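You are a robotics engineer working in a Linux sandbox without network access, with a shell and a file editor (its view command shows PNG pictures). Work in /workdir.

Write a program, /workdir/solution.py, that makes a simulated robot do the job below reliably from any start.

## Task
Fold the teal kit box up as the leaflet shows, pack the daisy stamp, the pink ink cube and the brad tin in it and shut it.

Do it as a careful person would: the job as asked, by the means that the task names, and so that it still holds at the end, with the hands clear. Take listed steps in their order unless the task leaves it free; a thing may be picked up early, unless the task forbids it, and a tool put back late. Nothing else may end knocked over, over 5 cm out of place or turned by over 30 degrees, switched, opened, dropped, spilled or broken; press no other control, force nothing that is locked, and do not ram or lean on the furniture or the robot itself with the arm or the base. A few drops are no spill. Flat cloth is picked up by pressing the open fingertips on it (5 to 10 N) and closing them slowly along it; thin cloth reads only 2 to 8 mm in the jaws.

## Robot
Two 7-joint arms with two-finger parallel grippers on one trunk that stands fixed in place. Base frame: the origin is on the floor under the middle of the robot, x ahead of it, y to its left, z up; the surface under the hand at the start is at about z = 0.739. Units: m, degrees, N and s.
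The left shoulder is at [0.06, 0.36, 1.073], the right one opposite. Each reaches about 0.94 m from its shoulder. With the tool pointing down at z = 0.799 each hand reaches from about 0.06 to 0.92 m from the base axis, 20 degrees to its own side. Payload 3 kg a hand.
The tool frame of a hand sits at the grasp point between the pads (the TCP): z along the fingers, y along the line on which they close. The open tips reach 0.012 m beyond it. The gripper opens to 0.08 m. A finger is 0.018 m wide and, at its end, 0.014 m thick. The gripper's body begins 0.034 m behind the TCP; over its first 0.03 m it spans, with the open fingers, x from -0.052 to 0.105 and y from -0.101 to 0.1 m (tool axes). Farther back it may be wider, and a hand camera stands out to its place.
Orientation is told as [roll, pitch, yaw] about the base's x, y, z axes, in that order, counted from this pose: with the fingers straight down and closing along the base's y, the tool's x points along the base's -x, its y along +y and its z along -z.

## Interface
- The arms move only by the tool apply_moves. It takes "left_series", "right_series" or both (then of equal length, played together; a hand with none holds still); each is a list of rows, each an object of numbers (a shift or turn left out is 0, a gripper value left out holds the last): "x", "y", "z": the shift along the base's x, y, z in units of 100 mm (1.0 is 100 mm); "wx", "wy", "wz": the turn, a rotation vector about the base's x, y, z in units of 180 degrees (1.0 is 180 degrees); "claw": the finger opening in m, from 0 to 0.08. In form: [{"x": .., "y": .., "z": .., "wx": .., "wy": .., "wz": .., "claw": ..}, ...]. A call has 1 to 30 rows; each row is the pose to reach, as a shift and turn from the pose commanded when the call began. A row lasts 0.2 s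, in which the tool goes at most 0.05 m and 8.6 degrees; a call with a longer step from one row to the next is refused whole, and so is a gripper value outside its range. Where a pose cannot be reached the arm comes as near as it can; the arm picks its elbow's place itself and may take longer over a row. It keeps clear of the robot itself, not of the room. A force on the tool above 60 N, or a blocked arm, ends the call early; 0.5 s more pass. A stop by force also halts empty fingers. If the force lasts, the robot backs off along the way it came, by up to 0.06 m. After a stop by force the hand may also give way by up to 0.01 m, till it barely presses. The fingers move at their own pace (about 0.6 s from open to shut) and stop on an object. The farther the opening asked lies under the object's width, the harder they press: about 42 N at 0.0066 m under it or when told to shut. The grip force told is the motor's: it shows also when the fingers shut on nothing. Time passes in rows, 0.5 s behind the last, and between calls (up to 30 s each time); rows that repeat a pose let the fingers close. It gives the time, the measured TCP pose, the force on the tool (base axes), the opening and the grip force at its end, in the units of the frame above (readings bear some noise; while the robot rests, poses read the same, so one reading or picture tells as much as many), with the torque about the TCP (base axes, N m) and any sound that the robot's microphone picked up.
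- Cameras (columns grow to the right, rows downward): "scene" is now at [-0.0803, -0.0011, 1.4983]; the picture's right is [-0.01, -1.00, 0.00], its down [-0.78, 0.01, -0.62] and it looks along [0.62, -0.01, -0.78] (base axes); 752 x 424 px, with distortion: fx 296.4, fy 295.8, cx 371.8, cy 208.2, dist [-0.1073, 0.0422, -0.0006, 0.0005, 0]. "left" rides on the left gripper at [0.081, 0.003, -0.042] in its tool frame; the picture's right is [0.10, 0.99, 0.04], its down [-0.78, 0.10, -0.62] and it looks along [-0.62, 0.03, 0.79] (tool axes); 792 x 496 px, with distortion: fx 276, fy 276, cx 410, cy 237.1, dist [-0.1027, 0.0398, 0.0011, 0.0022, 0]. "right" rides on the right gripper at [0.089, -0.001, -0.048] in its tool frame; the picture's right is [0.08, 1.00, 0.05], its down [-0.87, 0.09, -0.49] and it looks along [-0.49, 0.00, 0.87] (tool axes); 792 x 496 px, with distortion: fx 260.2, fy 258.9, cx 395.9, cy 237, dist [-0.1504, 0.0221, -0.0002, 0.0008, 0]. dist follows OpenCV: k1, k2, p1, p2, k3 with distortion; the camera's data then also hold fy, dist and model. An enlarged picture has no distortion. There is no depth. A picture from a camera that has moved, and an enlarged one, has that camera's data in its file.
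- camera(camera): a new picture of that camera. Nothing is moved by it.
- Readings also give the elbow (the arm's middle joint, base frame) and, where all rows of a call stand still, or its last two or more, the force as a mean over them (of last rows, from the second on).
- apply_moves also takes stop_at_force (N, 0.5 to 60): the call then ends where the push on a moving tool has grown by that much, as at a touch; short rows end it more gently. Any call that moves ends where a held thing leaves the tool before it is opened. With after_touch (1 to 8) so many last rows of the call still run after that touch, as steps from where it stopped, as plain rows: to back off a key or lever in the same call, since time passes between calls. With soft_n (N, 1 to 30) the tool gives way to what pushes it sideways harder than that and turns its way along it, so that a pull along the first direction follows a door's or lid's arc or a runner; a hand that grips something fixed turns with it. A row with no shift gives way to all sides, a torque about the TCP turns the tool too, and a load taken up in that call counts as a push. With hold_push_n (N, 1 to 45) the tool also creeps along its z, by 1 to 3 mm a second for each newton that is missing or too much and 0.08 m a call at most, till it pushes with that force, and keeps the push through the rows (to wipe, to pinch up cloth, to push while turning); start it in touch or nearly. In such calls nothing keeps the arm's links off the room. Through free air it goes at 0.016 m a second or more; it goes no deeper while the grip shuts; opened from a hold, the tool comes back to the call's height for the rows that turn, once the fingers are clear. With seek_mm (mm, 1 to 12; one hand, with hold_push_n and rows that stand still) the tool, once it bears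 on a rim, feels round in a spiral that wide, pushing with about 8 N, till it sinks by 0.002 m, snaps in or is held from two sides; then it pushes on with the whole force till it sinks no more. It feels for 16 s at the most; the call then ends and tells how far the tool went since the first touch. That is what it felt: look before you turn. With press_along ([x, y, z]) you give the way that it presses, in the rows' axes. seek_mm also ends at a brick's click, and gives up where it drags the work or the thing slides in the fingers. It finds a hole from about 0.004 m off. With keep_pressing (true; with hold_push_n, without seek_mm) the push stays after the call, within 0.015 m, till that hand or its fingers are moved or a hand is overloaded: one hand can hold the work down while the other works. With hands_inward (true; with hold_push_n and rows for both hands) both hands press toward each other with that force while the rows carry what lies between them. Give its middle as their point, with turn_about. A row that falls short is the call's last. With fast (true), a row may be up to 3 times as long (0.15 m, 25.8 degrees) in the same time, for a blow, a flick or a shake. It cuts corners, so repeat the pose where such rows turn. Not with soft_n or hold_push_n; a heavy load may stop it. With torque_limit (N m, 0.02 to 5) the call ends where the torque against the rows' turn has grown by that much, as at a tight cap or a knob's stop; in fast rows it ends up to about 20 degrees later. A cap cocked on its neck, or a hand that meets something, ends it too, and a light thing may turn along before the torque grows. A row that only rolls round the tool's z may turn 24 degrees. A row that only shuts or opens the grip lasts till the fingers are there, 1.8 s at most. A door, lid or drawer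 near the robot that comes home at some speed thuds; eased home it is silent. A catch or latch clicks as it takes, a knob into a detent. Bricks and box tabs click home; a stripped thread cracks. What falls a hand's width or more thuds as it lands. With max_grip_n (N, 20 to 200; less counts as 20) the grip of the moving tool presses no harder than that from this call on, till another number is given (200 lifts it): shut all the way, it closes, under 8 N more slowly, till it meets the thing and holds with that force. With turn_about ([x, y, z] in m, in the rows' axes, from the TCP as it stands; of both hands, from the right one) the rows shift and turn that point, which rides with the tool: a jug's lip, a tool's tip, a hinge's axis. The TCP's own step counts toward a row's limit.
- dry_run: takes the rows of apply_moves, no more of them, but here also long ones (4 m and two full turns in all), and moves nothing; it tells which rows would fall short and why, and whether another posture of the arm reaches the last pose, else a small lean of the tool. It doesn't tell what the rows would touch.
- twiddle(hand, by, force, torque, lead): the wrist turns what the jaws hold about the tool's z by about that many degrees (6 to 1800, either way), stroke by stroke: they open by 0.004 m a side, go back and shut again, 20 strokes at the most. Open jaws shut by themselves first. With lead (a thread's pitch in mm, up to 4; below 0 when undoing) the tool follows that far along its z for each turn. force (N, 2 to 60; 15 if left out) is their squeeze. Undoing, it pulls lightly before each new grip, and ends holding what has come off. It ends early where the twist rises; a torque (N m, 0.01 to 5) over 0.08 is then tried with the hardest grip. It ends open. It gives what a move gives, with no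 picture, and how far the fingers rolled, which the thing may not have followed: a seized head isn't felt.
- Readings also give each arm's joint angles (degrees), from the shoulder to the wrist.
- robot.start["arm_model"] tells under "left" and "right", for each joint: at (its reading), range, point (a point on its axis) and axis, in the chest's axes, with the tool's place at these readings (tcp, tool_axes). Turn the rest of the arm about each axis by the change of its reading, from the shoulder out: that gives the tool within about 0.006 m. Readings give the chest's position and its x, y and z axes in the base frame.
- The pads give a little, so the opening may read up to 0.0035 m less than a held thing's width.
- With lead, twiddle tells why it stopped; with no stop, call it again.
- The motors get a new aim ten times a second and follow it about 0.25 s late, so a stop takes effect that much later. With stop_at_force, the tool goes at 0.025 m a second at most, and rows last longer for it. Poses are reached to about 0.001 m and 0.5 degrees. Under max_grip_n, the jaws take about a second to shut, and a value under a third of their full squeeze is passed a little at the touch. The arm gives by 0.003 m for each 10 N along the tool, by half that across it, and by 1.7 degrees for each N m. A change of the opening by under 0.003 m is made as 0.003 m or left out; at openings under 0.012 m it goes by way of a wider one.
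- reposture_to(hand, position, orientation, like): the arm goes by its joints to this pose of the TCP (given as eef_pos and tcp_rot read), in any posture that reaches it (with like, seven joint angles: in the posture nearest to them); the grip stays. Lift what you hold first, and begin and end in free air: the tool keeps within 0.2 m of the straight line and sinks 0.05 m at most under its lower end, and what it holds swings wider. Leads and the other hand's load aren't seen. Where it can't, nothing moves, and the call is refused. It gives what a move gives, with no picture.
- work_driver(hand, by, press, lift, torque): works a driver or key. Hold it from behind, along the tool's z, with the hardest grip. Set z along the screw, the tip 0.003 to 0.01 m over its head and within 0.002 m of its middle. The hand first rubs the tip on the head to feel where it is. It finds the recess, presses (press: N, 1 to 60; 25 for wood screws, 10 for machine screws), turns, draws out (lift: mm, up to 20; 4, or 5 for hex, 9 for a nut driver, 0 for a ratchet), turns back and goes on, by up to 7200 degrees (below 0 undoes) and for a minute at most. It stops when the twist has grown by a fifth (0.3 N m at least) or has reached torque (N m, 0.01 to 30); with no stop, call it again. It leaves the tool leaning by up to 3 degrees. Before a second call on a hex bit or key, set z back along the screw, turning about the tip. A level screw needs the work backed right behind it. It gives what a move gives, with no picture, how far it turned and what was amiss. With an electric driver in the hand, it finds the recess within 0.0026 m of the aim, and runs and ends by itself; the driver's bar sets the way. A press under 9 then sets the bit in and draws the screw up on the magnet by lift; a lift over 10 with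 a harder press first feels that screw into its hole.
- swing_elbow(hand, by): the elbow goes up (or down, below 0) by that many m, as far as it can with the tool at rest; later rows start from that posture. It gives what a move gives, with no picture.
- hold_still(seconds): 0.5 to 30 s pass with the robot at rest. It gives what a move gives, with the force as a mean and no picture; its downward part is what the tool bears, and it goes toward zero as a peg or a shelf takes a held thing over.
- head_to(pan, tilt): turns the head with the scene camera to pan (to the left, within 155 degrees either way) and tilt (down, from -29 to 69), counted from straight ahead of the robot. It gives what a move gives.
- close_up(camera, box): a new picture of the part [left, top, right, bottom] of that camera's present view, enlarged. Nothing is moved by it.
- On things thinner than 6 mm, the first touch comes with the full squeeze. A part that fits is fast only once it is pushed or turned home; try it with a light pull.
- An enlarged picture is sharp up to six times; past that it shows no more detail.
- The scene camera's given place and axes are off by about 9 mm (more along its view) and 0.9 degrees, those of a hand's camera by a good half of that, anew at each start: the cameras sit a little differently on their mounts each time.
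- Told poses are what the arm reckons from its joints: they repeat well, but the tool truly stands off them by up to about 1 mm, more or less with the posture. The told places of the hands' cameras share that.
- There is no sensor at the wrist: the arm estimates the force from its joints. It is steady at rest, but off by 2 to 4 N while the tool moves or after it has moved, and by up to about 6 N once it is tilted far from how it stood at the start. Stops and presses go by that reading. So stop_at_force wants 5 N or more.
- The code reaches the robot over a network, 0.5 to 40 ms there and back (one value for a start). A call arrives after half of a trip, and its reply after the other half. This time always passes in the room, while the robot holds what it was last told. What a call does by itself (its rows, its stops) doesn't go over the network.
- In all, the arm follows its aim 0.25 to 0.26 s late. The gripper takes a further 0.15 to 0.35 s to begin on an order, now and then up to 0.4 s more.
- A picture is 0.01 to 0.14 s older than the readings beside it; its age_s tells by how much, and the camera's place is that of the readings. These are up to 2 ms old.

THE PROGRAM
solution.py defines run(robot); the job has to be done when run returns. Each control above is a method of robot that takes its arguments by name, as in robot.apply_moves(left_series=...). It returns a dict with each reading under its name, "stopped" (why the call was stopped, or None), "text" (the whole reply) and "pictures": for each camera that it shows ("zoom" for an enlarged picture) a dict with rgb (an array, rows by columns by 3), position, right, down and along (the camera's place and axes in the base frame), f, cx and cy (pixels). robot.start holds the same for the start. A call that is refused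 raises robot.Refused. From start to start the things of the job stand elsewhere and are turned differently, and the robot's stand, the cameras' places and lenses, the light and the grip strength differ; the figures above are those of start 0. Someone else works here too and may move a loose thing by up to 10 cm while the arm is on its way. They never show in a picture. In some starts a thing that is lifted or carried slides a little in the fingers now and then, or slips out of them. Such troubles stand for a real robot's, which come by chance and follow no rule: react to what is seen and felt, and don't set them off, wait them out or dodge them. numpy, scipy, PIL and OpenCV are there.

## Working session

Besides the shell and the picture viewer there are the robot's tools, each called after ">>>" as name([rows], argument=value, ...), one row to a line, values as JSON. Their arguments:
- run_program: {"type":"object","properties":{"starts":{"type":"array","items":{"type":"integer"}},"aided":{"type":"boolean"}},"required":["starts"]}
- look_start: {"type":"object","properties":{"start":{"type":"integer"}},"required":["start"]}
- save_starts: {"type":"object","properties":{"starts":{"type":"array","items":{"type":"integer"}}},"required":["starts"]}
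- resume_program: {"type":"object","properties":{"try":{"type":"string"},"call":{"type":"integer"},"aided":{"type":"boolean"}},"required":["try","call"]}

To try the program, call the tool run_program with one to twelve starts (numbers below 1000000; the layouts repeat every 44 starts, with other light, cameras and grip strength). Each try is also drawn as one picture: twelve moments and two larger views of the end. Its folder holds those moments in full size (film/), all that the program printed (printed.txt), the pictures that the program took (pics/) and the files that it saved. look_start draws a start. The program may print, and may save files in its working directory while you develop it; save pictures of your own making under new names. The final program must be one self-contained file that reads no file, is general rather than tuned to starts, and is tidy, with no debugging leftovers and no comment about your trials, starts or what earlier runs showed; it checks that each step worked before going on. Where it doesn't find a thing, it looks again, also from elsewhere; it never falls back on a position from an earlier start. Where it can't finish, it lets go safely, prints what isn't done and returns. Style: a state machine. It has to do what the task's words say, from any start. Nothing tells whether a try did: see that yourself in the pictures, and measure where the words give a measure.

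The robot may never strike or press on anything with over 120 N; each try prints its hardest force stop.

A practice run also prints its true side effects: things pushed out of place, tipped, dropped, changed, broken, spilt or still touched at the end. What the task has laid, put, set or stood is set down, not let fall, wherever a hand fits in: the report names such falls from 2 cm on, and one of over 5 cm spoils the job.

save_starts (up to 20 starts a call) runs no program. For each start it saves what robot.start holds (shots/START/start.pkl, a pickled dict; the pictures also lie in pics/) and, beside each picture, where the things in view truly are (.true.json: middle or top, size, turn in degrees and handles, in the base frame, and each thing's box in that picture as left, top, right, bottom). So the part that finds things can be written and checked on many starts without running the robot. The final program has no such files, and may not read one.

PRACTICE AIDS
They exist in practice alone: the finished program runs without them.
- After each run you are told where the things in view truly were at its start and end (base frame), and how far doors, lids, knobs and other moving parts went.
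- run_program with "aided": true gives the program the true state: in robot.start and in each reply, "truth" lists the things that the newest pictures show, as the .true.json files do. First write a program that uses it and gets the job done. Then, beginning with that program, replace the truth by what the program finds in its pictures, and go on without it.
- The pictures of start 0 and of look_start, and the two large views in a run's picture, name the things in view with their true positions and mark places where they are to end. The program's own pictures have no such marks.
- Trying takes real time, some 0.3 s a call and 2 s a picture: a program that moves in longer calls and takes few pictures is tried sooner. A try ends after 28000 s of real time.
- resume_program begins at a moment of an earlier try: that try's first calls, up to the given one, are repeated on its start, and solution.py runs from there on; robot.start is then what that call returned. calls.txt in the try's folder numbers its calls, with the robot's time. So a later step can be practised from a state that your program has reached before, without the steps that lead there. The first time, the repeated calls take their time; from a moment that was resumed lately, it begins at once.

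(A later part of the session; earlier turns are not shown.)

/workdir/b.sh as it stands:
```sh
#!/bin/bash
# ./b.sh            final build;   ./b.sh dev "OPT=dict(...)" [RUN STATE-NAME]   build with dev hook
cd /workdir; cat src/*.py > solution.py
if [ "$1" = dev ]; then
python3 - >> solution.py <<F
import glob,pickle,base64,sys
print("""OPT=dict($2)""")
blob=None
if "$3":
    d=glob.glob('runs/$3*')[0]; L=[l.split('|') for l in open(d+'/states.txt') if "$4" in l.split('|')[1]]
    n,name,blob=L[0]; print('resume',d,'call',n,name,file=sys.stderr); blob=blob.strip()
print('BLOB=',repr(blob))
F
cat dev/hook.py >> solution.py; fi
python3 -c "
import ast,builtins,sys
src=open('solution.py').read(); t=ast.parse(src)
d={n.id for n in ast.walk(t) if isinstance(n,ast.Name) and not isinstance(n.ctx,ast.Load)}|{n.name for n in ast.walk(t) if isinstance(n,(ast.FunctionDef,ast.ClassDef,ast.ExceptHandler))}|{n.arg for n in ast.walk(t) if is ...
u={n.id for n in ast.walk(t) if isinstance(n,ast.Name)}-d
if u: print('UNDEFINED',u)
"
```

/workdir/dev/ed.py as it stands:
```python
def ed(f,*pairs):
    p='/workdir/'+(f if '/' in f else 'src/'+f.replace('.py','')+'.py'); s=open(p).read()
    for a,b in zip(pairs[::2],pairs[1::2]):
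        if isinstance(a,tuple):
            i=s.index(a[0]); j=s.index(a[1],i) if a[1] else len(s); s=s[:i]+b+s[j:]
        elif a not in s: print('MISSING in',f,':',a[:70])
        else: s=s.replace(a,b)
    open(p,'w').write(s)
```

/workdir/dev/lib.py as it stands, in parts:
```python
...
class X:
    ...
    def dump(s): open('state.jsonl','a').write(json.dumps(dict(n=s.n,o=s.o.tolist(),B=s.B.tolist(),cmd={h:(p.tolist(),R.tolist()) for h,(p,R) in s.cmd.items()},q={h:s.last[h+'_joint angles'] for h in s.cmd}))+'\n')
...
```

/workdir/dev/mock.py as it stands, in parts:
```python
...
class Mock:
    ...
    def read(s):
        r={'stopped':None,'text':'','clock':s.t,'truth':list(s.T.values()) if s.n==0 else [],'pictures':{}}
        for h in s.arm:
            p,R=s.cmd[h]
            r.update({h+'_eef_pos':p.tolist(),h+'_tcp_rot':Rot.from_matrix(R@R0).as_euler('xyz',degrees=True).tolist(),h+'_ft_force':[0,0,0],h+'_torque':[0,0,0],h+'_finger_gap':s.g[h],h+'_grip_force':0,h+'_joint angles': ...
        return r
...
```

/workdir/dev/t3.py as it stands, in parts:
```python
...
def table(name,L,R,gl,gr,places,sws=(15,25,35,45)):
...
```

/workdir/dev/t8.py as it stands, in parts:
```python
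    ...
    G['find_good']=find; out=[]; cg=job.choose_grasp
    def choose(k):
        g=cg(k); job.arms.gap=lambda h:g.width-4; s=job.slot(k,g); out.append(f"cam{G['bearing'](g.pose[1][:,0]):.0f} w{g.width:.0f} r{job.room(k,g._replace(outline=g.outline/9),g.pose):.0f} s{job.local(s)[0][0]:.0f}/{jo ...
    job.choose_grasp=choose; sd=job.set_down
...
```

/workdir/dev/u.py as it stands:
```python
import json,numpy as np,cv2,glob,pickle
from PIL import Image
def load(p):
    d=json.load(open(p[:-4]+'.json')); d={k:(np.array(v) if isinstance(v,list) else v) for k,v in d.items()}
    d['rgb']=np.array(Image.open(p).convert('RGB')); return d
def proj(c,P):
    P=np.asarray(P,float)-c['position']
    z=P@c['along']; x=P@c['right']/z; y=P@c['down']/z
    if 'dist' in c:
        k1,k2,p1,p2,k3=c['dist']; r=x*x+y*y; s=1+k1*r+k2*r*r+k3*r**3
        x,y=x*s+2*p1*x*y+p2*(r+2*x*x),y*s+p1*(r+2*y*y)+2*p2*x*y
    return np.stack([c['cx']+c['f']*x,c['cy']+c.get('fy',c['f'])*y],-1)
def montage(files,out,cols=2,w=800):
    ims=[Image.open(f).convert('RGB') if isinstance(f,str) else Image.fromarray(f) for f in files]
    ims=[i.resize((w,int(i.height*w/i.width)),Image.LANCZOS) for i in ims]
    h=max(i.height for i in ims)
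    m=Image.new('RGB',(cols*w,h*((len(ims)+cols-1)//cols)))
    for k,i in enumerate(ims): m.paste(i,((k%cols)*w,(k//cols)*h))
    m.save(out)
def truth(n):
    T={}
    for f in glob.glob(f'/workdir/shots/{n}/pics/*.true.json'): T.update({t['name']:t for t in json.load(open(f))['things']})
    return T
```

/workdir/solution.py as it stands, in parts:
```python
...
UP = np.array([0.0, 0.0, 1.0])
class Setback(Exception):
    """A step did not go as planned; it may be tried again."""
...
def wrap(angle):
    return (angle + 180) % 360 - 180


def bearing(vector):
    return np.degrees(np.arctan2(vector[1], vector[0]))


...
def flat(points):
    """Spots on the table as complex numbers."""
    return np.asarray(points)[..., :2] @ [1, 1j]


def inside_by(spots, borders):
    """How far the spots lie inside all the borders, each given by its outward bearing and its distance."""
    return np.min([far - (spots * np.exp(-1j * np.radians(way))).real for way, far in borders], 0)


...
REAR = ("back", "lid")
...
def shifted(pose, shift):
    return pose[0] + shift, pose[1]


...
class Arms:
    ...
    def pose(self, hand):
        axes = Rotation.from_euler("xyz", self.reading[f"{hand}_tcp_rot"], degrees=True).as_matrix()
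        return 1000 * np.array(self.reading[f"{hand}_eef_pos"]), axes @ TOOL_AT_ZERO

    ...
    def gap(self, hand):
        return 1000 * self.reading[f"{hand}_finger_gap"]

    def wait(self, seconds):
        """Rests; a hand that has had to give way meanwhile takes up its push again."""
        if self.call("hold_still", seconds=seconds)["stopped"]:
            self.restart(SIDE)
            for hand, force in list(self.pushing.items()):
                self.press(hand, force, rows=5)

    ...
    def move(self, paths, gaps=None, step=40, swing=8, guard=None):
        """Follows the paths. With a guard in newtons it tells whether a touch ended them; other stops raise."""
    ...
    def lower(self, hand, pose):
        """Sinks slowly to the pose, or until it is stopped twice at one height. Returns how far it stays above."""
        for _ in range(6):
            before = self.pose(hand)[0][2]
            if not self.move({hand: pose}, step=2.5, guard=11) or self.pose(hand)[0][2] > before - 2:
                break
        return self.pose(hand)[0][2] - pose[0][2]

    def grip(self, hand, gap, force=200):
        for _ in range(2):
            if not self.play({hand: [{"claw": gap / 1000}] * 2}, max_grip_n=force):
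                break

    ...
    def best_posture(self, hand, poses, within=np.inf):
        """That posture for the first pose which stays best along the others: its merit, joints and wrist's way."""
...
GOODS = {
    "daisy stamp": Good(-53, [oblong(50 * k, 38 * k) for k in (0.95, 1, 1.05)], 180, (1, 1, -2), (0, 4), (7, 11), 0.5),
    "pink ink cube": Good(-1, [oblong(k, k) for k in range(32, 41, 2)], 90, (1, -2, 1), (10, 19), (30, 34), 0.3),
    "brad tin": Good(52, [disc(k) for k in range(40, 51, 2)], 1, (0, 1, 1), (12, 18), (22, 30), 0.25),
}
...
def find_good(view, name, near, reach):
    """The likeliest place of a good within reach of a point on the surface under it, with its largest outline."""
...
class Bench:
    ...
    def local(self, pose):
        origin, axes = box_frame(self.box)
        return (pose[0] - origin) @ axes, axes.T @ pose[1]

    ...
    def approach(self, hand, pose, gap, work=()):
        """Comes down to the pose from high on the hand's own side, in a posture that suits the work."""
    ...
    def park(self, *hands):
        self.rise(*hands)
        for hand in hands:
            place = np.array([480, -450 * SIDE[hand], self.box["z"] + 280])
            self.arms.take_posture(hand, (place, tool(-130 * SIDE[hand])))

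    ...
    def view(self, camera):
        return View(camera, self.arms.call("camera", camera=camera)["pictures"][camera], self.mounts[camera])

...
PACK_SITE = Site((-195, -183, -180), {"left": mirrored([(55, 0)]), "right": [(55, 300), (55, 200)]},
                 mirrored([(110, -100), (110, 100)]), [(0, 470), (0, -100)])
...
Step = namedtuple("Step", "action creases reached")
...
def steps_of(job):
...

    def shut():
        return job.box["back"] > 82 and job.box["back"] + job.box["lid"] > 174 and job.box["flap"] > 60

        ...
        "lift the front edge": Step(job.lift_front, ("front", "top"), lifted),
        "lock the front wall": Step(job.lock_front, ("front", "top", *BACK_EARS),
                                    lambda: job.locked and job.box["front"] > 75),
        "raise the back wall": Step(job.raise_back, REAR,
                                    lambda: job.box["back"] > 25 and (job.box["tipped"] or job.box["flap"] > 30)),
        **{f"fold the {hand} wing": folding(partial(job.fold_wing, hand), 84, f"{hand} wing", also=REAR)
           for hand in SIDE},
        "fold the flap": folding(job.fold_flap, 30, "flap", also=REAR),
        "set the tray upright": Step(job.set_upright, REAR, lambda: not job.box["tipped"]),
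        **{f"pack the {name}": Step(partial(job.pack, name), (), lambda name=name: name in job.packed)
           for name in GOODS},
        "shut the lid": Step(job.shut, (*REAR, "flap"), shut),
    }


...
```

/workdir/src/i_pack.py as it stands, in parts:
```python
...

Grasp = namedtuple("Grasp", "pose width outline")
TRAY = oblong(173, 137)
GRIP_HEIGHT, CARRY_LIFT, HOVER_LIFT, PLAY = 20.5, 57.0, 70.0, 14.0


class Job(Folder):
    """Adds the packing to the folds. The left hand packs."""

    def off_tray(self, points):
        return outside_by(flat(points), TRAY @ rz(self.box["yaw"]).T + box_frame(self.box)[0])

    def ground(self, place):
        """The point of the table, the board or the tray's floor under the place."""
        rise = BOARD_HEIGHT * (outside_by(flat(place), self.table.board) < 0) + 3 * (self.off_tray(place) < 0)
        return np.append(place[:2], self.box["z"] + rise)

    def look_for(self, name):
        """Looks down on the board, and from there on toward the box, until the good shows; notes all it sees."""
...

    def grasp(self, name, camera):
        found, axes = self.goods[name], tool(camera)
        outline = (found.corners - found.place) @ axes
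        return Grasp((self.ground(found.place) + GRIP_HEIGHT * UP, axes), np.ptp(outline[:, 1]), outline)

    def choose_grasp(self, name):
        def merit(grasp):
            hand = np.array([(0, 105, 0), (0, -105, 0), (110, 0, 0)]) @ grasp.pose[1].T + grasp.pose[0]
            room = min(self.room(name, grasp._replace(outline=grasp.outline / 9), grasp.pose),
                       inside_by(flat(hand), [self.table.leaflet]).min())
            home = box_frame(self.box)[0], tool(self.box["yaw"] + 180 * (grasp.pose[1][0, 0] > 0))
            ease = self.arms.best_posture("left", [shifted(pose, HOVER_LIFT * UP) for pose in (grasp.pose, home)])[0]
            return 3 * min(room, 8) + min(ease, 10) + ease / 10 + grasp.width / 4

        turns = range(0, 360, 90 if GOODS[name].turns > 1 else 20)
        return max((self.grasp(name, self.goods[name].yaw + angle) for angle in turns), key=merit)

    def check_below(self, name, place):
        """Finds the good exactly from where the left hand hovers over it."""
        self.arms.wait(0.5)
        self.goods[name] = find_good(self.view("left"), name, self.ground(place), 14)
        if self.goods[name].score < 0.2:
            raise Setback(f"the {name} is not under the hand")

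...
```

```bash
cd /workdir && cat > /tmp/e.py <<'F'
from ed import ed
ed('i_pack',
'Grasp = namedtuple("Grasp", "pose width outline")','Grasp = namedtuple("Grasp", "hand pose width outline")',
'GRIP_HEIGHT, CARRY_LIFT, HOVER_LIFT, PLAY = 20.5, 57.0, 70.0, 14.0\n','GRIP_HEIGHT, CARRY_LIFT, HOVER_LIFT, PLAY = 20.5, 57.0, 70.0, 14.0\nLEAST_REACH = 315.0\n',
'"""Adds the packing to the folds. The left hand packs."""','"""Adds the packing to the folds. The left hand packs all that does not lie too near its own shoulder."""',
'    def grasp(self, name, camera):','    def grasp(self, hand, name, camera):',
'return Grasp((self.ground(','return Grasp(hand, (self.ground(',
'    def choose_grasp(self, name):','    def choose_grasp(self, hand, name):',
'            hand = np.array([(0, 105, 0)','            body = np.array([(0, 105, 0)',
'inside_by(flat(hand), [self.table.leaflet])','inside_by(flat(body), [self.table.leaflet])',
'self.arms.best_posture("left", [shifted(pose, HOVER_LIFT','self.arms.best_posture(hand, [shifted(pose, HOVER_LIFT',
'max((self.grasp(name, self.goods','max((self.grasp(hand, name, self.goods',
)
p='/workdir/src/i_pack.py'; s=open(p).read()
s=s[:s.index('    def check_below(')]+'''    def check_below(self, hand, name, place):
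        """Finds the good exactly from where the hand hovers over it."""
        self.arms.wait(0.5)
        self.goods[name] = find_good(self.view(hand), name, self.ground(place), 14)
        if self.goods[name].score < 0.2:
            raise Setback(f"the {name} is not under the hand")

    def pick(self, hand, name):
        grasp = self.choose_grasp(hand, name)
        hover, home = (self.local(shifted(pose, HOVER_LIFT * UP)) for pose in (grasp.pose, self.slot(name, grasp)))
        self.approach(hand, hover, 80, [home])
        self.check_below(hand, name, grasp.pose[0])
        camera = bearing(grasp.pose[1][:, 0])
        grasp = self.grasp(hand, name, camera + wrap(4 * (self.goods[name].yaw - camera)) / 4 * (GOODS[name].turns > 1))
        self.arms.move({hand: shifted(grasp.pose, 22 * UP)}, {hand: grasp.width + PLAY}, step=15)
        if self.arms.lower(hand, grasp.pose) > 4:
            raise Setback(f"the fingers met something on their way to the {name}")
        self.arms.grip(hand, 0)
        if not -14 < self.arms.gap(hand) - grasp.width < 2:
            raise Setback(f"the fingers did not close squarely on the {name}")
        return grasp

    def set_down(self, name, grasp, pose):
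        """Carries the good over the pose and lowers it until it stands. Tells whether it stood where it should."""
        hand = grasp.hand
        self.arms.move({hand: [shifted(end, (self.box["z"] + 3 + GRIP_HEIGHT + CARRY_LIFT - end[0][2]) * UP)
                               for end in (self.arms.pose(hand), pose)]}, step=30)
        above = self.arms.gap(hand) > 15 and self.arms.lower(hand, shifted(pose, -3 * UP))
        if self.arms.gap(hand) < 15:
            raise Setback(f"the {name} slipped out of the fingers")
        if above > 13:
            return False
        self.arms.grip(hand, grasp.width + PLAY - 3)
        self.arms.move({hand: shifted(pose, HOVER_LIFT * UP)}, step=15)
        return True

    def pack(self, name):
        self.park("right")
        self.look_for(name)
        hand = "left"
        if abs(flat(self.goods[name].place - self.arms.shoulder[hand])) < LEAST_REACH:
            self.park(hand)
            hand = "right"
        grasp = self.pick(hand, name)
        slot = self.slot(name, grasp)
        if not self.set_down(name, grasp, slot):
            self.set_down(name, grasp, grasp.pose)
            raise Setback(f"something is in the way of the {name}")
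        self.arms.grip(hand, 80)
        self.check_below(hand, name, slot[0])
        self.packed.add(name)


'''
open(p,'w').write(s)
ed('j_run',
'''    def shut():
''','''    def upright():
        return not job.box["tipped"] and abs(wrap(job.box["yaw"] - PACK_SITE.yaws[1])) < 25

    def shut():
''',
'Step(job.set_upright, REAR, lambda: not job.box["tipped"])','Step(job.set_upright, REAR, upright)')
F
cd dev && PYTHONPATH=. python3 /tmp/e.py && cd .. && ./b.sh && awk 'length>120' solution.py; sed -n 1,30p dev/t2.py; python3 -c "
import pickle;R=pickle.load(open('/workdir/dev/rooms.pkl','rb'));print(type(R),len(R))"
```

```text
import sys; sys.path.insert(0,'/workdir/dev')
from t1 import *
exec(open('/workdir/src/e_room.py').read())
def topdown(v,z,k=5):
    X,Y=np.meshgrid(np.arange(1150,50,-k),np.arange(700,-950,-k),indexing='ij')
    return sample(v.rgb,v.project(np.dstack([X,Y,0*X+z]))).clip(0,255).astype(np.uint8)
def px(p,k=5): p=np.asarray(p,float); return np.round(np.c_[(700-p[:,1])/k,(1150-p[:,0])/k]).astype(np.int32)
def drawroom(im,T):
    for way,far in (T.front,T.end,T.leaflet): cv2.polylines(im,[px([far*heading(way)+s*heading(way+90) for s in (-1500,1500)])],False,(255,0,0))
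    cv2.polylines(im,[px(T.board)],True,(0,255,0))
def room(n):
    b=truth(n)['teal kit box']; m={'scene':np.zeros(6)}
    v=View('scene',load(f'/workdir/shots/{n}/pics/000_scene.png'),m['scene'])
    box=search_box(v,flat_blank(0,0,b['centre'][2]*1000-1.5,0))
    return v,box
if __name__=='__main__':
  ims=[]; R={}
  for n in map(int,sys.argv[1:]):
    v,box=room(n); im=topdown(v,box['z']); t=time.time()
    try: T=Table(v,box); drawroom(im,T); R[n]=dict(box=box,front=T.front,end=T.end,leaflet=T.leaflet,board=T.board)
    except Setback as e: print(n,e)
    cv2.putText(im,str(n),(5,20),0,.7,(255,255,0),2); ims.append(im)
  print(time.time()-t); pickle.dump(R,open('/workdir/dev/rooms.pkl','wb'))
  montage(ims,'/tmp/v.png',7,270)
<class 'dict'> 40
```

```bash
cd /workdir && cp dev/rooms.pkl dev/rooms40.pkl && python3 dev/t2.py 40 41 42 43 && python3 -c "
import pickle;R=pickle.load(open('dev/rooms40.pkl','rb'));R.update(pickle.load(open('dev/rooms.pkl','rb')));pickle.dump(R,open('dev/rooms.pkl','wb'));print(len(R))" && sed -i 's/def choose(k):/def choose(h,k):/; s/g=cg(k);/g=cg(h,k);/; s/out.append(f"cam{/out.append(f"{h[0]} cam{/' dev/t8.py && python3 dev/t8.py 41 40 42 19 && python3 dev/mock2.py 40 41 42 43
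```

```text
0.15435051918029785
44
41 r cam-19 w50 r33 s-52/7 | l cam121 w36 r50 s0/14 | l cam108 w42 r186 s52/10
40 l cam69 w50 r32 s-52/7 | l cam-13 w36 r35 s0/14 | l cam89 w44 r205 s52/10
42 l cam-166 w50 r21 s-52/7 | l cam96 w33 r23 s0/16 | l cam171 w42 r149 s52/10
19 l cam112 w50 r31 s-52/7 | l cam-26 w36 r22 s0/14 | l cam28 w48 r134 s52/8
40 (490,-105,-85) (520,-135,-180) (520,-135,-135) (370,-75,-105) (475,-75,-180) calls 309 t 680
41 (460,-75,-95) (475,-75,-180) (475,-75,-135) (385,-60,-105) (475,-60,-180) calls 309 t 680
42 (460,-75,-95)p6 (490,-105,-180) (490,-105,-135) (370,-75,-105) (475,-75,-180) calls 310 t 683
43 (490,-135,-80) (490,-135,-175) (490,-135,-135) (355,-105,-105) (475,-105,-180) calls 310 t 684
```

```bash
cd /workdir && ./b.sh dev "cheat=0" && python3 - <<'F'
import random,glob
random.seed(65)
used={int(d.split('start')[1]) for d in glob.glob('/workdir/runs/*_start*')}
out=[]
for l in (41,41,41,0,1,2,3,8,10,13):
    n=l+44*random.randrange(100,22000); assert n not in used; out.append(n)
print([41,251076]+out)
F
```

```text
[41, 251076, 602401, 420857, 419229, 745800, 321509, 644206, 665371, 766708, 643246, 799185]
```

>>> run_program(starts=[41,251076,602401,420857,419229,745800,321509,644206,665371,766708,643246,799185], aided=true)

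```text
start 41: the program ran to its end; ended at 1016 s after 559 calls; force stops 0; side effects: none; picture: runs/065_start41/film.png
truly, at the start (base frame, m): teal kit box middle [0.428, -0.019, 0.732], turned -102.0 degrees; daisy stamp middle [0.324, 0.237, 0.746], turned 71.0 degrees; teal kit box inside top [0.43, -0.019, 0.734], turned -102.0 degrees; pink ink cube middle [0.397, 0.221, 0.746], turned 31.0 degrees; brad tin middle [0.479, 0.178, 0.746], turned 108.0 degrees; teal kit box right lid wing middle [0.593, -0.157, 0.732], turned to 0.0 degrees (shut 90.0, open 0.0); teal kit box lid middle [0.611, -0.058, 0.732], turned to 0.0 degrees (shut 90.0, open 0.0); teal kit box lid flap middle [0.696, -0.077, 0.732], turned to 0.0 degrees (shut 90.0, open 0.0); teal kit box right back ear middle [0.498, -0.147, 0.732], turned to 0.0 degrees (shut 90.0, open 0.0); teal kit box back wall middle [0.522, -0.039, 0.732], turned to -0.0 degrees (shut 90.0, open 0.0); teal kit box left lid wing middle [0.636, 0.039, 0.732], turned to 0.0 degrees (shut 90.0, open 0.0); teal kit box left back ear middle [0.545, 0.07, 0.732], turned to 0.0 degrees (shut 90.0, open 0.0); teal kit box right side middle [0.405, -0.127, 0.732], turned to 0.0 degrees (shut 90.0, open 0.0); kit box leaflet middle [0.937, -0.045, 0.863], turned -83.0 degrees; kit goods board middle [0.398, 0.201, 0.734], turned 68.0 degrees; teal kit box left side middle [0.452, 0.09, 0.732], turned to -0.0 degrees (shut 90.0, open 0.0)
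truly, at the end (base frame, m): teal kit box middle [0.476, -0.059, 0.732], turned -179.0 degrees; kit goods board middle [0.398, 0.201, 0.734], turned 68.0 degrees; teal kit box back wall middle [0.476, -0.131, 0.757], turned to 87.5 degrees (shut 90.0, open 0.0); teal kit box lid middle [0.476, -0.066, 0.78], turned to 93.5 degrees (shut 90.0, open 0.0)
truly, parts that move: teal kit box right lid wing turns from 90 (shut) to 0 (open) degrees: 0 at the start, 0 to 150.5 on the way, 88 at the end; teal kit box lid turns from 90 (shut) to 0 (open) degrees: 0 at the start, -0.2 to 93.5 on the way, 93.5 at the end; teal kit box lid flap turns from 90 (shut) to 0 (open) degrees: 0 at the start, 0 to 106 on the way, 86.2 at the end; teal kit box right back ear turns from 90 (shut) to 0 (open) degrees: 0 at the start, -5.2 to 149.8 on the way, 89.4 at the end; teal kit box back wall turns from 90 (shut) to 0 (open) degrees: -0 at the start, -2 to 90.5 on the way, 87.5 at the end; teal kit box left lid wing turns from 90 (shut) to 0 (open) degrees: 0 at the start, 0 to 150.7 on the way, 88.1 at the end; teal kit box left back ear turns from 90 (shut) to 0 (open) degrees: 0 at the start, -5.2 to 147.3 on the way, 89.4 at the end; teal kit box right side turns from 90 (shut) to 0 (open) degrees: 0 at the start, 0 to 137 on the way, 89.4 at the end
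The box is folded, packed and shut.

start 251076: the program ran to its end; ended at 962 s after 520 calls; force stops 0; side effects: none; picture: runs/065_start251076/film.png
truly, at the start (base frame, m): teal kit box middle [0.464, -0.176, 0.746], turned -70.0 degrees; daisy stamp middle [0.54, 0.079, 0.76], turned 107.0 degrees; teal kit box inside top [0.465, -0.175, 0.748], turned -70.0 degrees; pink ink cube middle [0.484, 0.022, 0.76], turned -5.0 degrees; brad tin middle [0.384, 0.046, 0.76], turned 76.0 degrees; teal kit box right back ear middle [0.592, -0.246, 0.746], turned to 0.0 degrees (shut 90.0, open 0.0); teal kit box right side middle [0.502, -0.28, 0.746], turned to -0.0 degrees (shut 90.0, open 0.0); teal kit box back wall middle [0.554, -0.142, 0.746], turned to -0.0 degrees (shut 90.0, open 0.0); teal kit box right lid wing middle [0.677, -0.204, 0.746], turned to 0.0 degrees (shut 90.0, open 0.0); teal kit box right front ear middle [0.411, -0.314, 0.746], turned to -0.0 degrees (shut 90.0, open 0.0); kit goods board middle [0.479, 0.048, 0.748], turned -82.0 degrees; teal kit box lid middle [0.639, -0.11, 0.746], turned to -0.0 degrees (shut 90.0, open 0.0); teal kit box front wall middle [0.373, -0.209, 0.746], turned to -0.0 degrees (shut 90.0, open 0.0); teal kit box wall top middle [0.347, -0.219, 0.746], turned to -0.0 degrees (shut 90.0, open 0.0); teal kit box left lid wing middle [0.607, -0.015, 0.746], turned to 0.0 degrees (shut 90.0, open 0.0); teal kit box left back ear middle [0.515, -0.038, 0.746], turned to 0.0 degrees (shut 90.0, open 0.0)
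truly, at the end (base frame, m): teal kit box middle [0.477, -0.134, 0.746], turned -180.0 degrees; teal kit box back wall middle [0.477, -0.207, 0.771], turned to 87.5 degrees (shut 90.0, open 0.0); teal kit box lid middle [0.477, -0.142, 0.794], turned to 93.5 degrees (shut 90.0, open 0.0); teal kit box left lid wing middle [0.559, -0.139, 0.776], turned to 88.4 degrees (shut 90.0, open 0.0); teal kit box right lid wing middle [0.394, -0.139, 0.776], turned to 88.5 degrees (shut 90.0, open 0.0); teal kit box left side middle [0.563, -0.134, 0.771], turned to 89.4 degrees (shut 90.0, open 0.0); teal kit box right side middle [0.39, -0.135, 0.771], turned to 89.4 degrees (shut 90.0, open 0.0); teal kit box wall top middle [0.476, -0.066, 0.796], turned to 87.0 degrees (shut 90.0, open 0.0)
truly, parts that move: teal kit box right back ear turns from 90 (shut) to 0 (open) degrees: 0 at the start, -5.7 to 146 on the way, 89.4 at the end; teal kit box right side turns from 90 (shut) to 0 (open) degrees: -0 at the start, -0 to 137.3 on the way, 89.4 at the end; teal kit box back wall turns from 90 (shut) to 0 (open) degrees: -0 at the start, -1.2 to 90.5 on the way, 87.5 at the end; teal kit box right lid wing turns from 90 (shut) to 0 (open) degrees: 0 at the start, 0 to 150.6 on the way, 88.5 at the end; teal kit box right front ear turns from 90 (shut) to 0 (open) degrees: -0 at the start, -5.7 to 144.7 on the way, 89.6 at the end; teal kit box lid turns from 90 (shut) to 0 (open) degrees: -0 at the start, -0.3 to 93.5 on the way, 93.5 at the end; teal kit box front wall turns from 90 (shut) to 0 (open) degrees: -0 at the start, -0 to 90.7 on the way, 89.4 at the end; teal kit box wall top turns from 90 (shut) to 0 (open) degrees: -0 at the start, -0 to 88.4 on the way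, 87 at the end
The box is folded, packed and shut.

start 602401: the program ran to its end; ended at 900 s after 519 calls; force stops 1, the hardest at 60 N; side effects: none; picture: runs/065_start602401/film.png
truly, at the start (base frame, m): teal kit box middle [0.428, -0.019, 0.732], turned -102.0 degrees; daisy stamp middle [0.324, 0.237, 0.746], turned 71.0 degrees; teal kit box inside top [0.43, -0.019, 0.734], turned -102.0 degrees; pink ink cube middle [0.397, 0.221, 0.746], turned 31.0 degrees; brad tin middle [0.479, 0.178, 0.746], turned 108.0 degrees; teal kit box back wall middle [0.522, -0.039, 0.732], turned to -0.0 degrees (shut 90.0, open 0.0); teal kit box right back ear middle [0.498, -0.147, 0.732], turned to 0.0 degrees (shut 90.0, open 0.0); teal kit box right side middle [0.405, -0.127, 0.732], turned to 0.0 degrees (shut 90.0, open 0.0); teal kit box lid middle [0.611, -0.058, 0.732], turned to 0.0 degrees (shut 90.0, open 0.0); teal kit box left back ear middle [0.545, 0.07, 0.732], turned to 0.0 degrees (shut 90.0, open 0.0); teal kit box right lid wing middle [0.593, -0.157, 0.732], turned to 0.0 degrees (shut 90.0, open 0.0); teal kit box left side middle [0.452, 0.09, 0.732], turned to -0.0 degrees (shut 90.0, open 0.0); teal kit box front wall middle [0.334, 0.002, 0.732], turned to -0.0 degrees (shut 90.0, open 0.0); teal kit box right front ear middle [0.31, -0.106, 0.732], turned to -0.0 degrees (shut 90.0, open 0.0); teal kit box left lid wing middle [0.636, 0.039, 0.732], turned to 0.0 degrees (shut 90.0, open 0.0); teal kit box wall top middle [0.307, 0.008, 0.732], turned to -0.0 degrees (shut 90.0, open 0.0)
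truly, at the end (base frame, m): teal kit box middle [0.389, -0.08, 0.779], turned -105.0 degrees; daisy stamp middle [0.324, 0.237, 0.746], turned 71.0 degrees; teal kit box inside top [0.392, -0.08, 0.779], turned -105.0 degrees; pink ink cube middle [0.397, 0.221, 0.746], turned 31.0 degrees; brad tin middle [0.479, 0.178, 0.746], turned 108.0 degrees; teal kit box right lid wing middle [0.536, -0.204, 0.751], turned to 88.6 degrees (shut 90.0, open 0.0); teal kit box right side middle [0.383, -0.168, 0.798], turned to 89.2 degrees (shut 90.0, open 0.0); kit goods board middle [0.398, 0.201, 0.734], turned 68.0 degrees; teal kit box right back ear middle [0.441, -0.155, 0.752], turned to 85.8 degrees (shut 90.0, open 0.0); teal kit box wall top middle [0.37, -0.075, 0.861], turned to 87.0 degrees (shut 90.0, open 0.0); teal kit box inner wall middle [0.358, -0.072, 0.84], turned to 92.2 degrees (shut 90.0, open 0.0); teal kit box front wall middle [0.352, -0.07, 0.845], turned to 89.4 degrees (shut 90.0, open 0.0); teal kit box lid middle [0.554, -0.123, 0.732], turned to -0.0 degrees (shut 90.0, open 0.0); teal kit box lid flap middle [0.637, -0.145, 0.732], turned to 0.1 degrees (shut 90.0, open 0.0); teal kit box back wall middle [0.466, -0.1, 0.732], turned to 40.9 degrees (shut 90.0, open 0.0)
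truly, parts that move: teal kit box back wall turns from 90 (shut) to 0 (open) degrees: -0 at the start, -1.2 to 86.1 on the way, 40.9 at the end; teal kit box right back ear turns from 90 (shut) to 0 (open) degrees: 0 at the start, -3.5 to 146.1 on the way, 85.8 at the end; teal kit box right side turns from 90 (shut) to 0 (open) degrees: 0 at the start, 0 to 136.2 on the way, 89.2 at the end; teal kit box lid turns from 90 (shut) to 0 (open) degrees: 0 at the start, -0.2 to 0.9 on the way, -0 at the end; teal kit box left back ear turns from 90 (shut) to 0 (open) degrees: 0 at the start, -3.3 to 148 on the way, 85.9 at the end; teal kit box right lid wing turns from 90 (shut) to 0 (open) degrees: 0 at the start, 0 to 149.4 on the way, 88.6 at the end; teal kit box left side turns from 90 (shut) to 0 (open) degrees: -0 at the start, -0 to 136.1 on the way, 89.2 at the end; teal kit box front wall turns from 90 (shut) to 0 (open) degrees: -0 at the start, -0 to 90.8 on the way, 89.4 at the end
Setback in the state act: stopped in row 14 (right hand): the force on the tool passed its limit at 60 N (the readings are from after the stop); the commanded pose is now the measured one
Setback in the state act: reposture_to was refused: it found no way there; nothing moved
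Setback in the state act: reposture_to was refused: it found no way there; nothing moved
Setback in the state act: reposture_to was refused: it found no way there; nothing moved
Setback in the state act: reposture_to was refused: it found no way there; nothing moved
Setback in the state act: reposture_to was refused: it found no way there; nothing moved
Setback in the state act: reposture_to was refused: it found no way there; nothing moved
Not done: fold the flap, set the tray upright, pack the daisy stamp, pack the pink ink cube, pack the brad tin, shut the lid.

start 420857: the program ran to its end; ended at 1031 s after 559 calls; force stops 0; side effects: none; picture: runs/065_start420857/film.png
truly, at the start (base frame, m): teal kit box middle [0.428, -0.019, 0.732], turned -102.0 degrees; daisy stamp middle [0.324, 0.237, 0.746], turned 71.0 degrees; teal kit box inside top [0.43, -0.019, 0.734], turned -102.0 degrees; pink ink cube middle [0.397, 0.221, 0.746], turned 31.0 degrees; brad tin middle [0.479, 0.178, 0.746], turned 108.0 degrees; teal kit box back wall middle [0.522, -0.039, 0.732], turned to -0.0 degrees (shut 90.0, open 0.0); teal kit box right back ear middle [0.498, -0.147, 0.732], turned to 0.0 degrees (shut 90.0, open 0.0); teal kit box right side middle [0.405, -0.127, 0.732], turned to 0.0 degrees (shut 90.0, open 0.0); teal kit box lid middle [0.611, -0.058, 0.732], turned to 0.0 degrees (shut 90.0, open 0.0); teal kit box left back ear middle [0.545, 0.07, 0.732], turned to 0.0 degrees (shut 90.0, open 0.0); teal kit box left side middle [0.452, 0.09, 0.732], turned to -0.0 degrees (shut 90.0, open 0.0); teal kit box right lid wing middle [0.593, -0.157, 0.732], turned to 0.0 degrees (shut 90.0, open 0.0); teal kit box front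 wall middle [0.334, 0.002, 0.732], turned to -0.0 degrees (shut 90.0, open 0.0); teal kit box left lid wing middle [0.636, 0.039, 0.732], turned to 0.0 degrees (shut 90.0, open 0.0); teal kit box right front ear middle [0.31, -0.106, 0.732], turned to -0.0 degrees (shut 90.0, open 0.0); teal kit box wall top middle [0.307, 0.008, 0.732], turned to -0.0 degrees (shut 90.0, open 0.0)
truly, at the end (base frame, m): teal kit box middle [0.476, -0.075, 0.732], turned -180.0 degrees; kit goods board middle [0.398, 0.201, 0.734], turned 68.0 degrees; teal kit box back wall middle [0.477, -0.148, 0.757], turned to 87.4 degrees (shut 90.0, open 0.0); teal kit box lid middle [0.476, -0.082, 0.78], turned to 93.3 degrees (shut 90.0, open 0.0)
truly, parts that move: teal kit box back wall turns from 90 (shut) to 0 (open) degrees: -0 at the start, -1.2 to 90.5 on the way, 87.4 at the end; teal kit box right back ear turns from 90 (shut) to 0 (open) degrees: 0 at the start, -4.7 to 146.7 on the way, 89.4 at the end; teal kit box right side turns from 90 (shut) to 0 (open) degrees: 0 at the start, 0 to 136.8 on the way, 89.4 at the end; teal kit box lid turns from 90 (shut) to 0 (open) degrees: 0 at the start, -0.8 to 93.3 on the way, 93.3 at the end; teal kit box left back ear turns from 90 (shut) to 0 (open) degrees: 0 at the start, -4.1 to 146.9 on the way, 89.4 at the end; teal kit box left side turns from 90 (shut) to 0 (open) degrees: -0 at the start, -0 to 136.5 on the way, 89.4 at the end; teal kit box right lid wing turns from 90 (shut) to 0 (open) degrees: 0 at the start, 0 to 150.5 on the way, 88.5 at the end; teal kit box front wall turns from 90 (shut) to 0 (open) degrees: -0 at the start, -1.2 to 90.6 on the way, 89.4 at the end
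The box is folded, packed and shut.

start 419229: the program ran to its end; ended at 1022 s after 556 calls; force stops 0; side effects: none; picture: runs/065_start419229/film.png
truly, at the start (base frame, m): teal kit box middle [0.428, -0.019, 0.732], turned -102.0 degrees; daisy stamp middle [0.324, 0.237, 0.746], turned 71.0 degrees; teal kit box inside top [0.43, -0.019, 0.734], turned -102.0 degrees; pink ink cube middle [0.397, 0.221, 0.746], turned 31.0 degrees; brad tin middle [0.479, 0.178, 0.746], turned 108.0 degrees; teal kit box back wall middle [0.522, -0.039, 0.732], turned to -0.0 degrees (shut 90.0, open 0.0); teal kit box right back ear middle [0.498, -0.147, 0.732], turned to 0.0 degrees (shut 90.0, open 0.0); teal kit box lid middle [0.611, -0.058, 0.732], turned to 0.0 degrees (shut 90.0, open 0.0); teal kit box right side middle [0.405, -0.127, 0.732], turned to 0.0 degrees (shut 90.0, open 0.0); teal kit box right lid wing middle [0.593, -0.157, 0.732], turned to 0.0 degrees (shut 90.0, open 0.0); teal kit box left back ear middle [0.545, 0.07, 0.732], turned to 0.0 degrees (shut 90.0, open 0.0); teal kit box left lid wing middle [0.636, 0.039, 0.732], turned to 0.0 degrees (shut 90.0, open 0.0); teal kit box left side middle [0.452, 0.09, 0.732], turned to -0.0 degrees (shut 90.0, open 0.0); teal kit box lid flap middle [0.696, -0.077, 0.732], turned to 0.0 degrees (shut 90.0, open 0.0); teal kit box front wall middle [0.334, 0.002, 0.732], turned to -0.0 degrees (shut 90.0, open 0.0); teal kit box right front ear middle [0.31, -0.106, 0.732], turned to -0.0 degrees (shut 90.0, open 0.0)
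truly, at the end (base frame, m): teal kit box middle [0.475, -0.059, 0.732], turned -180.0 degrees; kit goods board middle [0.398, 0.201, 0.734], turned 68.0 degrees; teal kit box back wall middle [0.475, -0.132, 0.757], turned to 87.4 degrees (shut 90.0, open 0.0); teal kit box lid middle [0.475, -0.066, 0.78], turned to 93.2 degrees (shut 90.0, open 0.0)
truly, parts that move: teal kit box back wall turns from 90 (shut) to 0 (open) degrees: -0 at the start, -0.9 to 90.5 on the way, 87.4 at the end; teal kit box right back ear turns from 90 (shut) to 0 (open) degrees: 0 at the start, -3.5 to 146.1 on the way, 89.4 at the end; teal kit box lid turns from 90 (shut) to 0 (open) degrees: 0 at the start, -0.9 to 93.2 on the way, 93.2 at the end; teal kit box right side turns from 90 (shut) to 0 (open) degrees: 0 at the start, 0 to 136.2 on the way, 89.3 at the end; teal kit box right lid wing turns from 90 (shut) to 0 (open) degrees: 0 at the start, 0 to 149.7 on the way, 88.2 at the end; teal kit box left back ear turns from 90 (shut) to 0 (open) degrees: 0 at the start, -2.5 to 147.4 on the way, 89.4 at the end; teal kit box left lid wing turns from 90 (shut) to 0 (open) degrees: 0 at the start, 0 to 150.4 on the way, 88.4 at the end; teal kit box left side turns from 90 (shut) to 0 (open) degrees: -0 at the start, -0 to 135.6 on the way, 89.3 at the end
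The box is folded, packed and shut.

start 745800: the program ran to its end; ended at 980 s after 530 calls; force stops 0; side effects: none; picture: runs/065_start745800/film.png
truly, at the start (base frame, m): teal kit box middle [0.492, -0.189, 0.741], turned -45.0 degrees; daisy stamp middle [0.675, 0.104, 0.755], turned -36.0 degrees; teal kit box inside top [0.493, -0.188, 0.742], turned -45.0 degrees; pink ink cube middle [0.612, 0.163, 0.754], turned -105.0 degrees; brad tin middle [0.527, 0.157, 0.755], turned -147.0 degrees; kit goods board middle [0.607, 0.15, 0.742], turned -114.0 degrees; teal kit box front wall middle [0.424, -0.257, 0.741], turned to -0.0 degrees (shut 90.0, open 0.0); teal kit box wall top middle [0.405, -0.277, 0.741], turned to -0.0 degrees (shut 90.0, open 0.0); teal kit box right front ear middle [0.502, -0.336, 0.741], turned to -0.0 degrees (shut 90.0, open 0.0); teal kit box right side middle [0.571, -0.268, 0.741], turned to 0.0 degrees (shut 90.0, open 0.0); teal kit box inner wall middle [0.385, -0.296, 0.741], turned to -0.0 degrees (shut 90.0, open 0.0); teal kit box left lid wing middle [0.555, 0.017, 0.741], turned to 0.0 degrees (shut 90.0, open 0.0); teal kit box left front ear middle [0.345, -0.18, 0.741], turned to -0.0 degrees (shut 90.0, open 0.0); teal kit box back wall middle [0.56, -0.121, 0.741], turned to -0.0 degrees (shut 90.0, open 0.0); teal kit box left side middle [0.413, -0.111, 0.741], turned to -0.0 degrees (shut 90.0, open 0.0); teal kit box right back ear middle [0.638, -0.2, 0.741], turned to 0.0 degrees (shut 90.0, open 0.0)
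truly, at the end (base frame, m): teal kit box middle [0.476, -0.06, 0.741], turned -180.0 degrees; teal kit box back wall middle [0.477, -0.133, 0.765], turned to 87.4 degrees (shut 90.0, open 0.0); kit goods board middle [0.607, 0.15, 0.742], turned -114.0 degrees; teal kit box lid middle [0.476, -0.067, 0.789], turned to 93.2 degrees (shut 90.0, open 0.0)
truly, parts that move: teal kit box front wall turns from 90 (shut) to 0 (open) degrees: -0 at the start, -0 to 90.6 on the way, 89.4 at the end; teal kit box wall top turns from 90 (shut) to 0 (open) degrees: -0 at the start, -0 to 98 on the way, 91.8 at the end; teal kit box right front ear turns from 90 (shut) to 0 (open) degrees: -0 at the start, -3.7 to 148 on the way, 89.6 at the end; teal kit box right side turns from 90 (shut) to 0 (open) degrees: 0 at the start, 0 to 136.3 on the way, 89.4 at the end; teal kit box inner wall turns from 90 (shut) to 0 (open) degrees: -0 at the start, -0 to 108 on the way, 87.4 at the end; teal kit box left lid wing turns from 90 (shut) to 0 (open) degrees: 0 at the start, 0 to 150.6 on the way, 88.6 at the end; teal kit box left front ear turns from 90 (shut) to 0 (open) degrees: -0 at the start, -4 to 146 on the way, 89.6 at the end; teal kit box back wall turns from 90 (shut) to 0 (open) degrees: -0 at the start, -1.7 to 90.5 on the way, 87.4 at the end
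The box is folded, packed and shut.

start 321509: the program ran to its end; ended at 996 s after 545 calls; force stops 0; side effects: none; picture: runs/065_start321509/film.png
truly, at the start (base frame, m): teal kit box middle [0.563, -0.174, 0.743], turned -166.0 degrees; daisy stamp middle [0.57, 0.102, 0.758], turned 1.0 degrees; teal kit box inside top [0.563, -0.176, 0.745], turned -166.0 degrees; pink ink cube middle [0.657, 0.096, 0.758], turned -163.0 degrees; brad tin middle [0.735, 0.064, 0.757], turned 142.0 degrees; teal kit box right side middle [0.455, -0.202, 0.743], turned to 0.0 degrees (shut 90.0, open 0.0); teal kit box right front ear middle [0.431, -0.107, 0.743], turned to -0.0 degrees (shut 90.0, open 0.0); teal kit box right back ear middle [0.479, -0.295, 0.743], turned to 0.0 degrees (shut 90.0, open 0.0); teal kit box front wall middle [0.539, -0.081, 0.743], turned to -0.0 degrees (shut 90.0, open 0.0); teal kit box back wall middle [0.587, -0.267, 0.743], turned to -0.0 degrees (shut 90.0, open 0.0); teal kit box wall top middle [0.532, -0.054, 0.743], turned to -0.0 degrees (shut 90.0, open 0.0); teal kit box inner wall middle [0.525, -0.027, 0.743], turned to -0.0 degrees (shut 90.0, open 0.0); teal kit box left side middle [0.671, -0.147, 0.743], turned to -0.0 degrees (shut 90.0, open 0.0); teal kit box right lid wing middle [0.513, -0.384, 0.743], turned to 0.0 degrees (shut 90.0, open 0.0); teal kit box lid middle [0.61, -0.356, 0.743], turned to 0.0 degrees (shut 90.0, open 0.0); teal kit box left front ear middle [0.646, -0.052, 0.743], turned to -0.0 degrees (shut 90.0, open 0.0)
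truly, at the end (base frame, m): teal kit box middle [0.477, -0.09, 0.743], turned 180.0 degrees; teal kit box back wall middle [0.477, -0.163, 0.768], turned to 87.4 degrees (shut 90.0, open 0.0); teal kit box right back ear middle [0.417, -0.159, 0.768], turned to 89.4 degrees (shut 90.0, open 0.0); teal kit box lid middle [0.477, -0.098, 0.791], turned to 93.2 degrees (shut 90.0, open 0.0); teal kit box left lid wing middle [0.559, -0.095, 0.773], turned to 89.0 degrees (shut 90.0, open 0.0); teal kit box right lid wing middle [0.394, -0.095, 0.773], turned to 88.3 degrees (shut 90.0, open 0.0); teal kit box left side middle [0.564, -0.091, 0.768], turned to 89.3 degrees (shut 90.0, open 0.0); teal kit box right side middle [0.39, -0.09, 0.768], turned to 89.3 degrees (shut 90.0, open 0.0)
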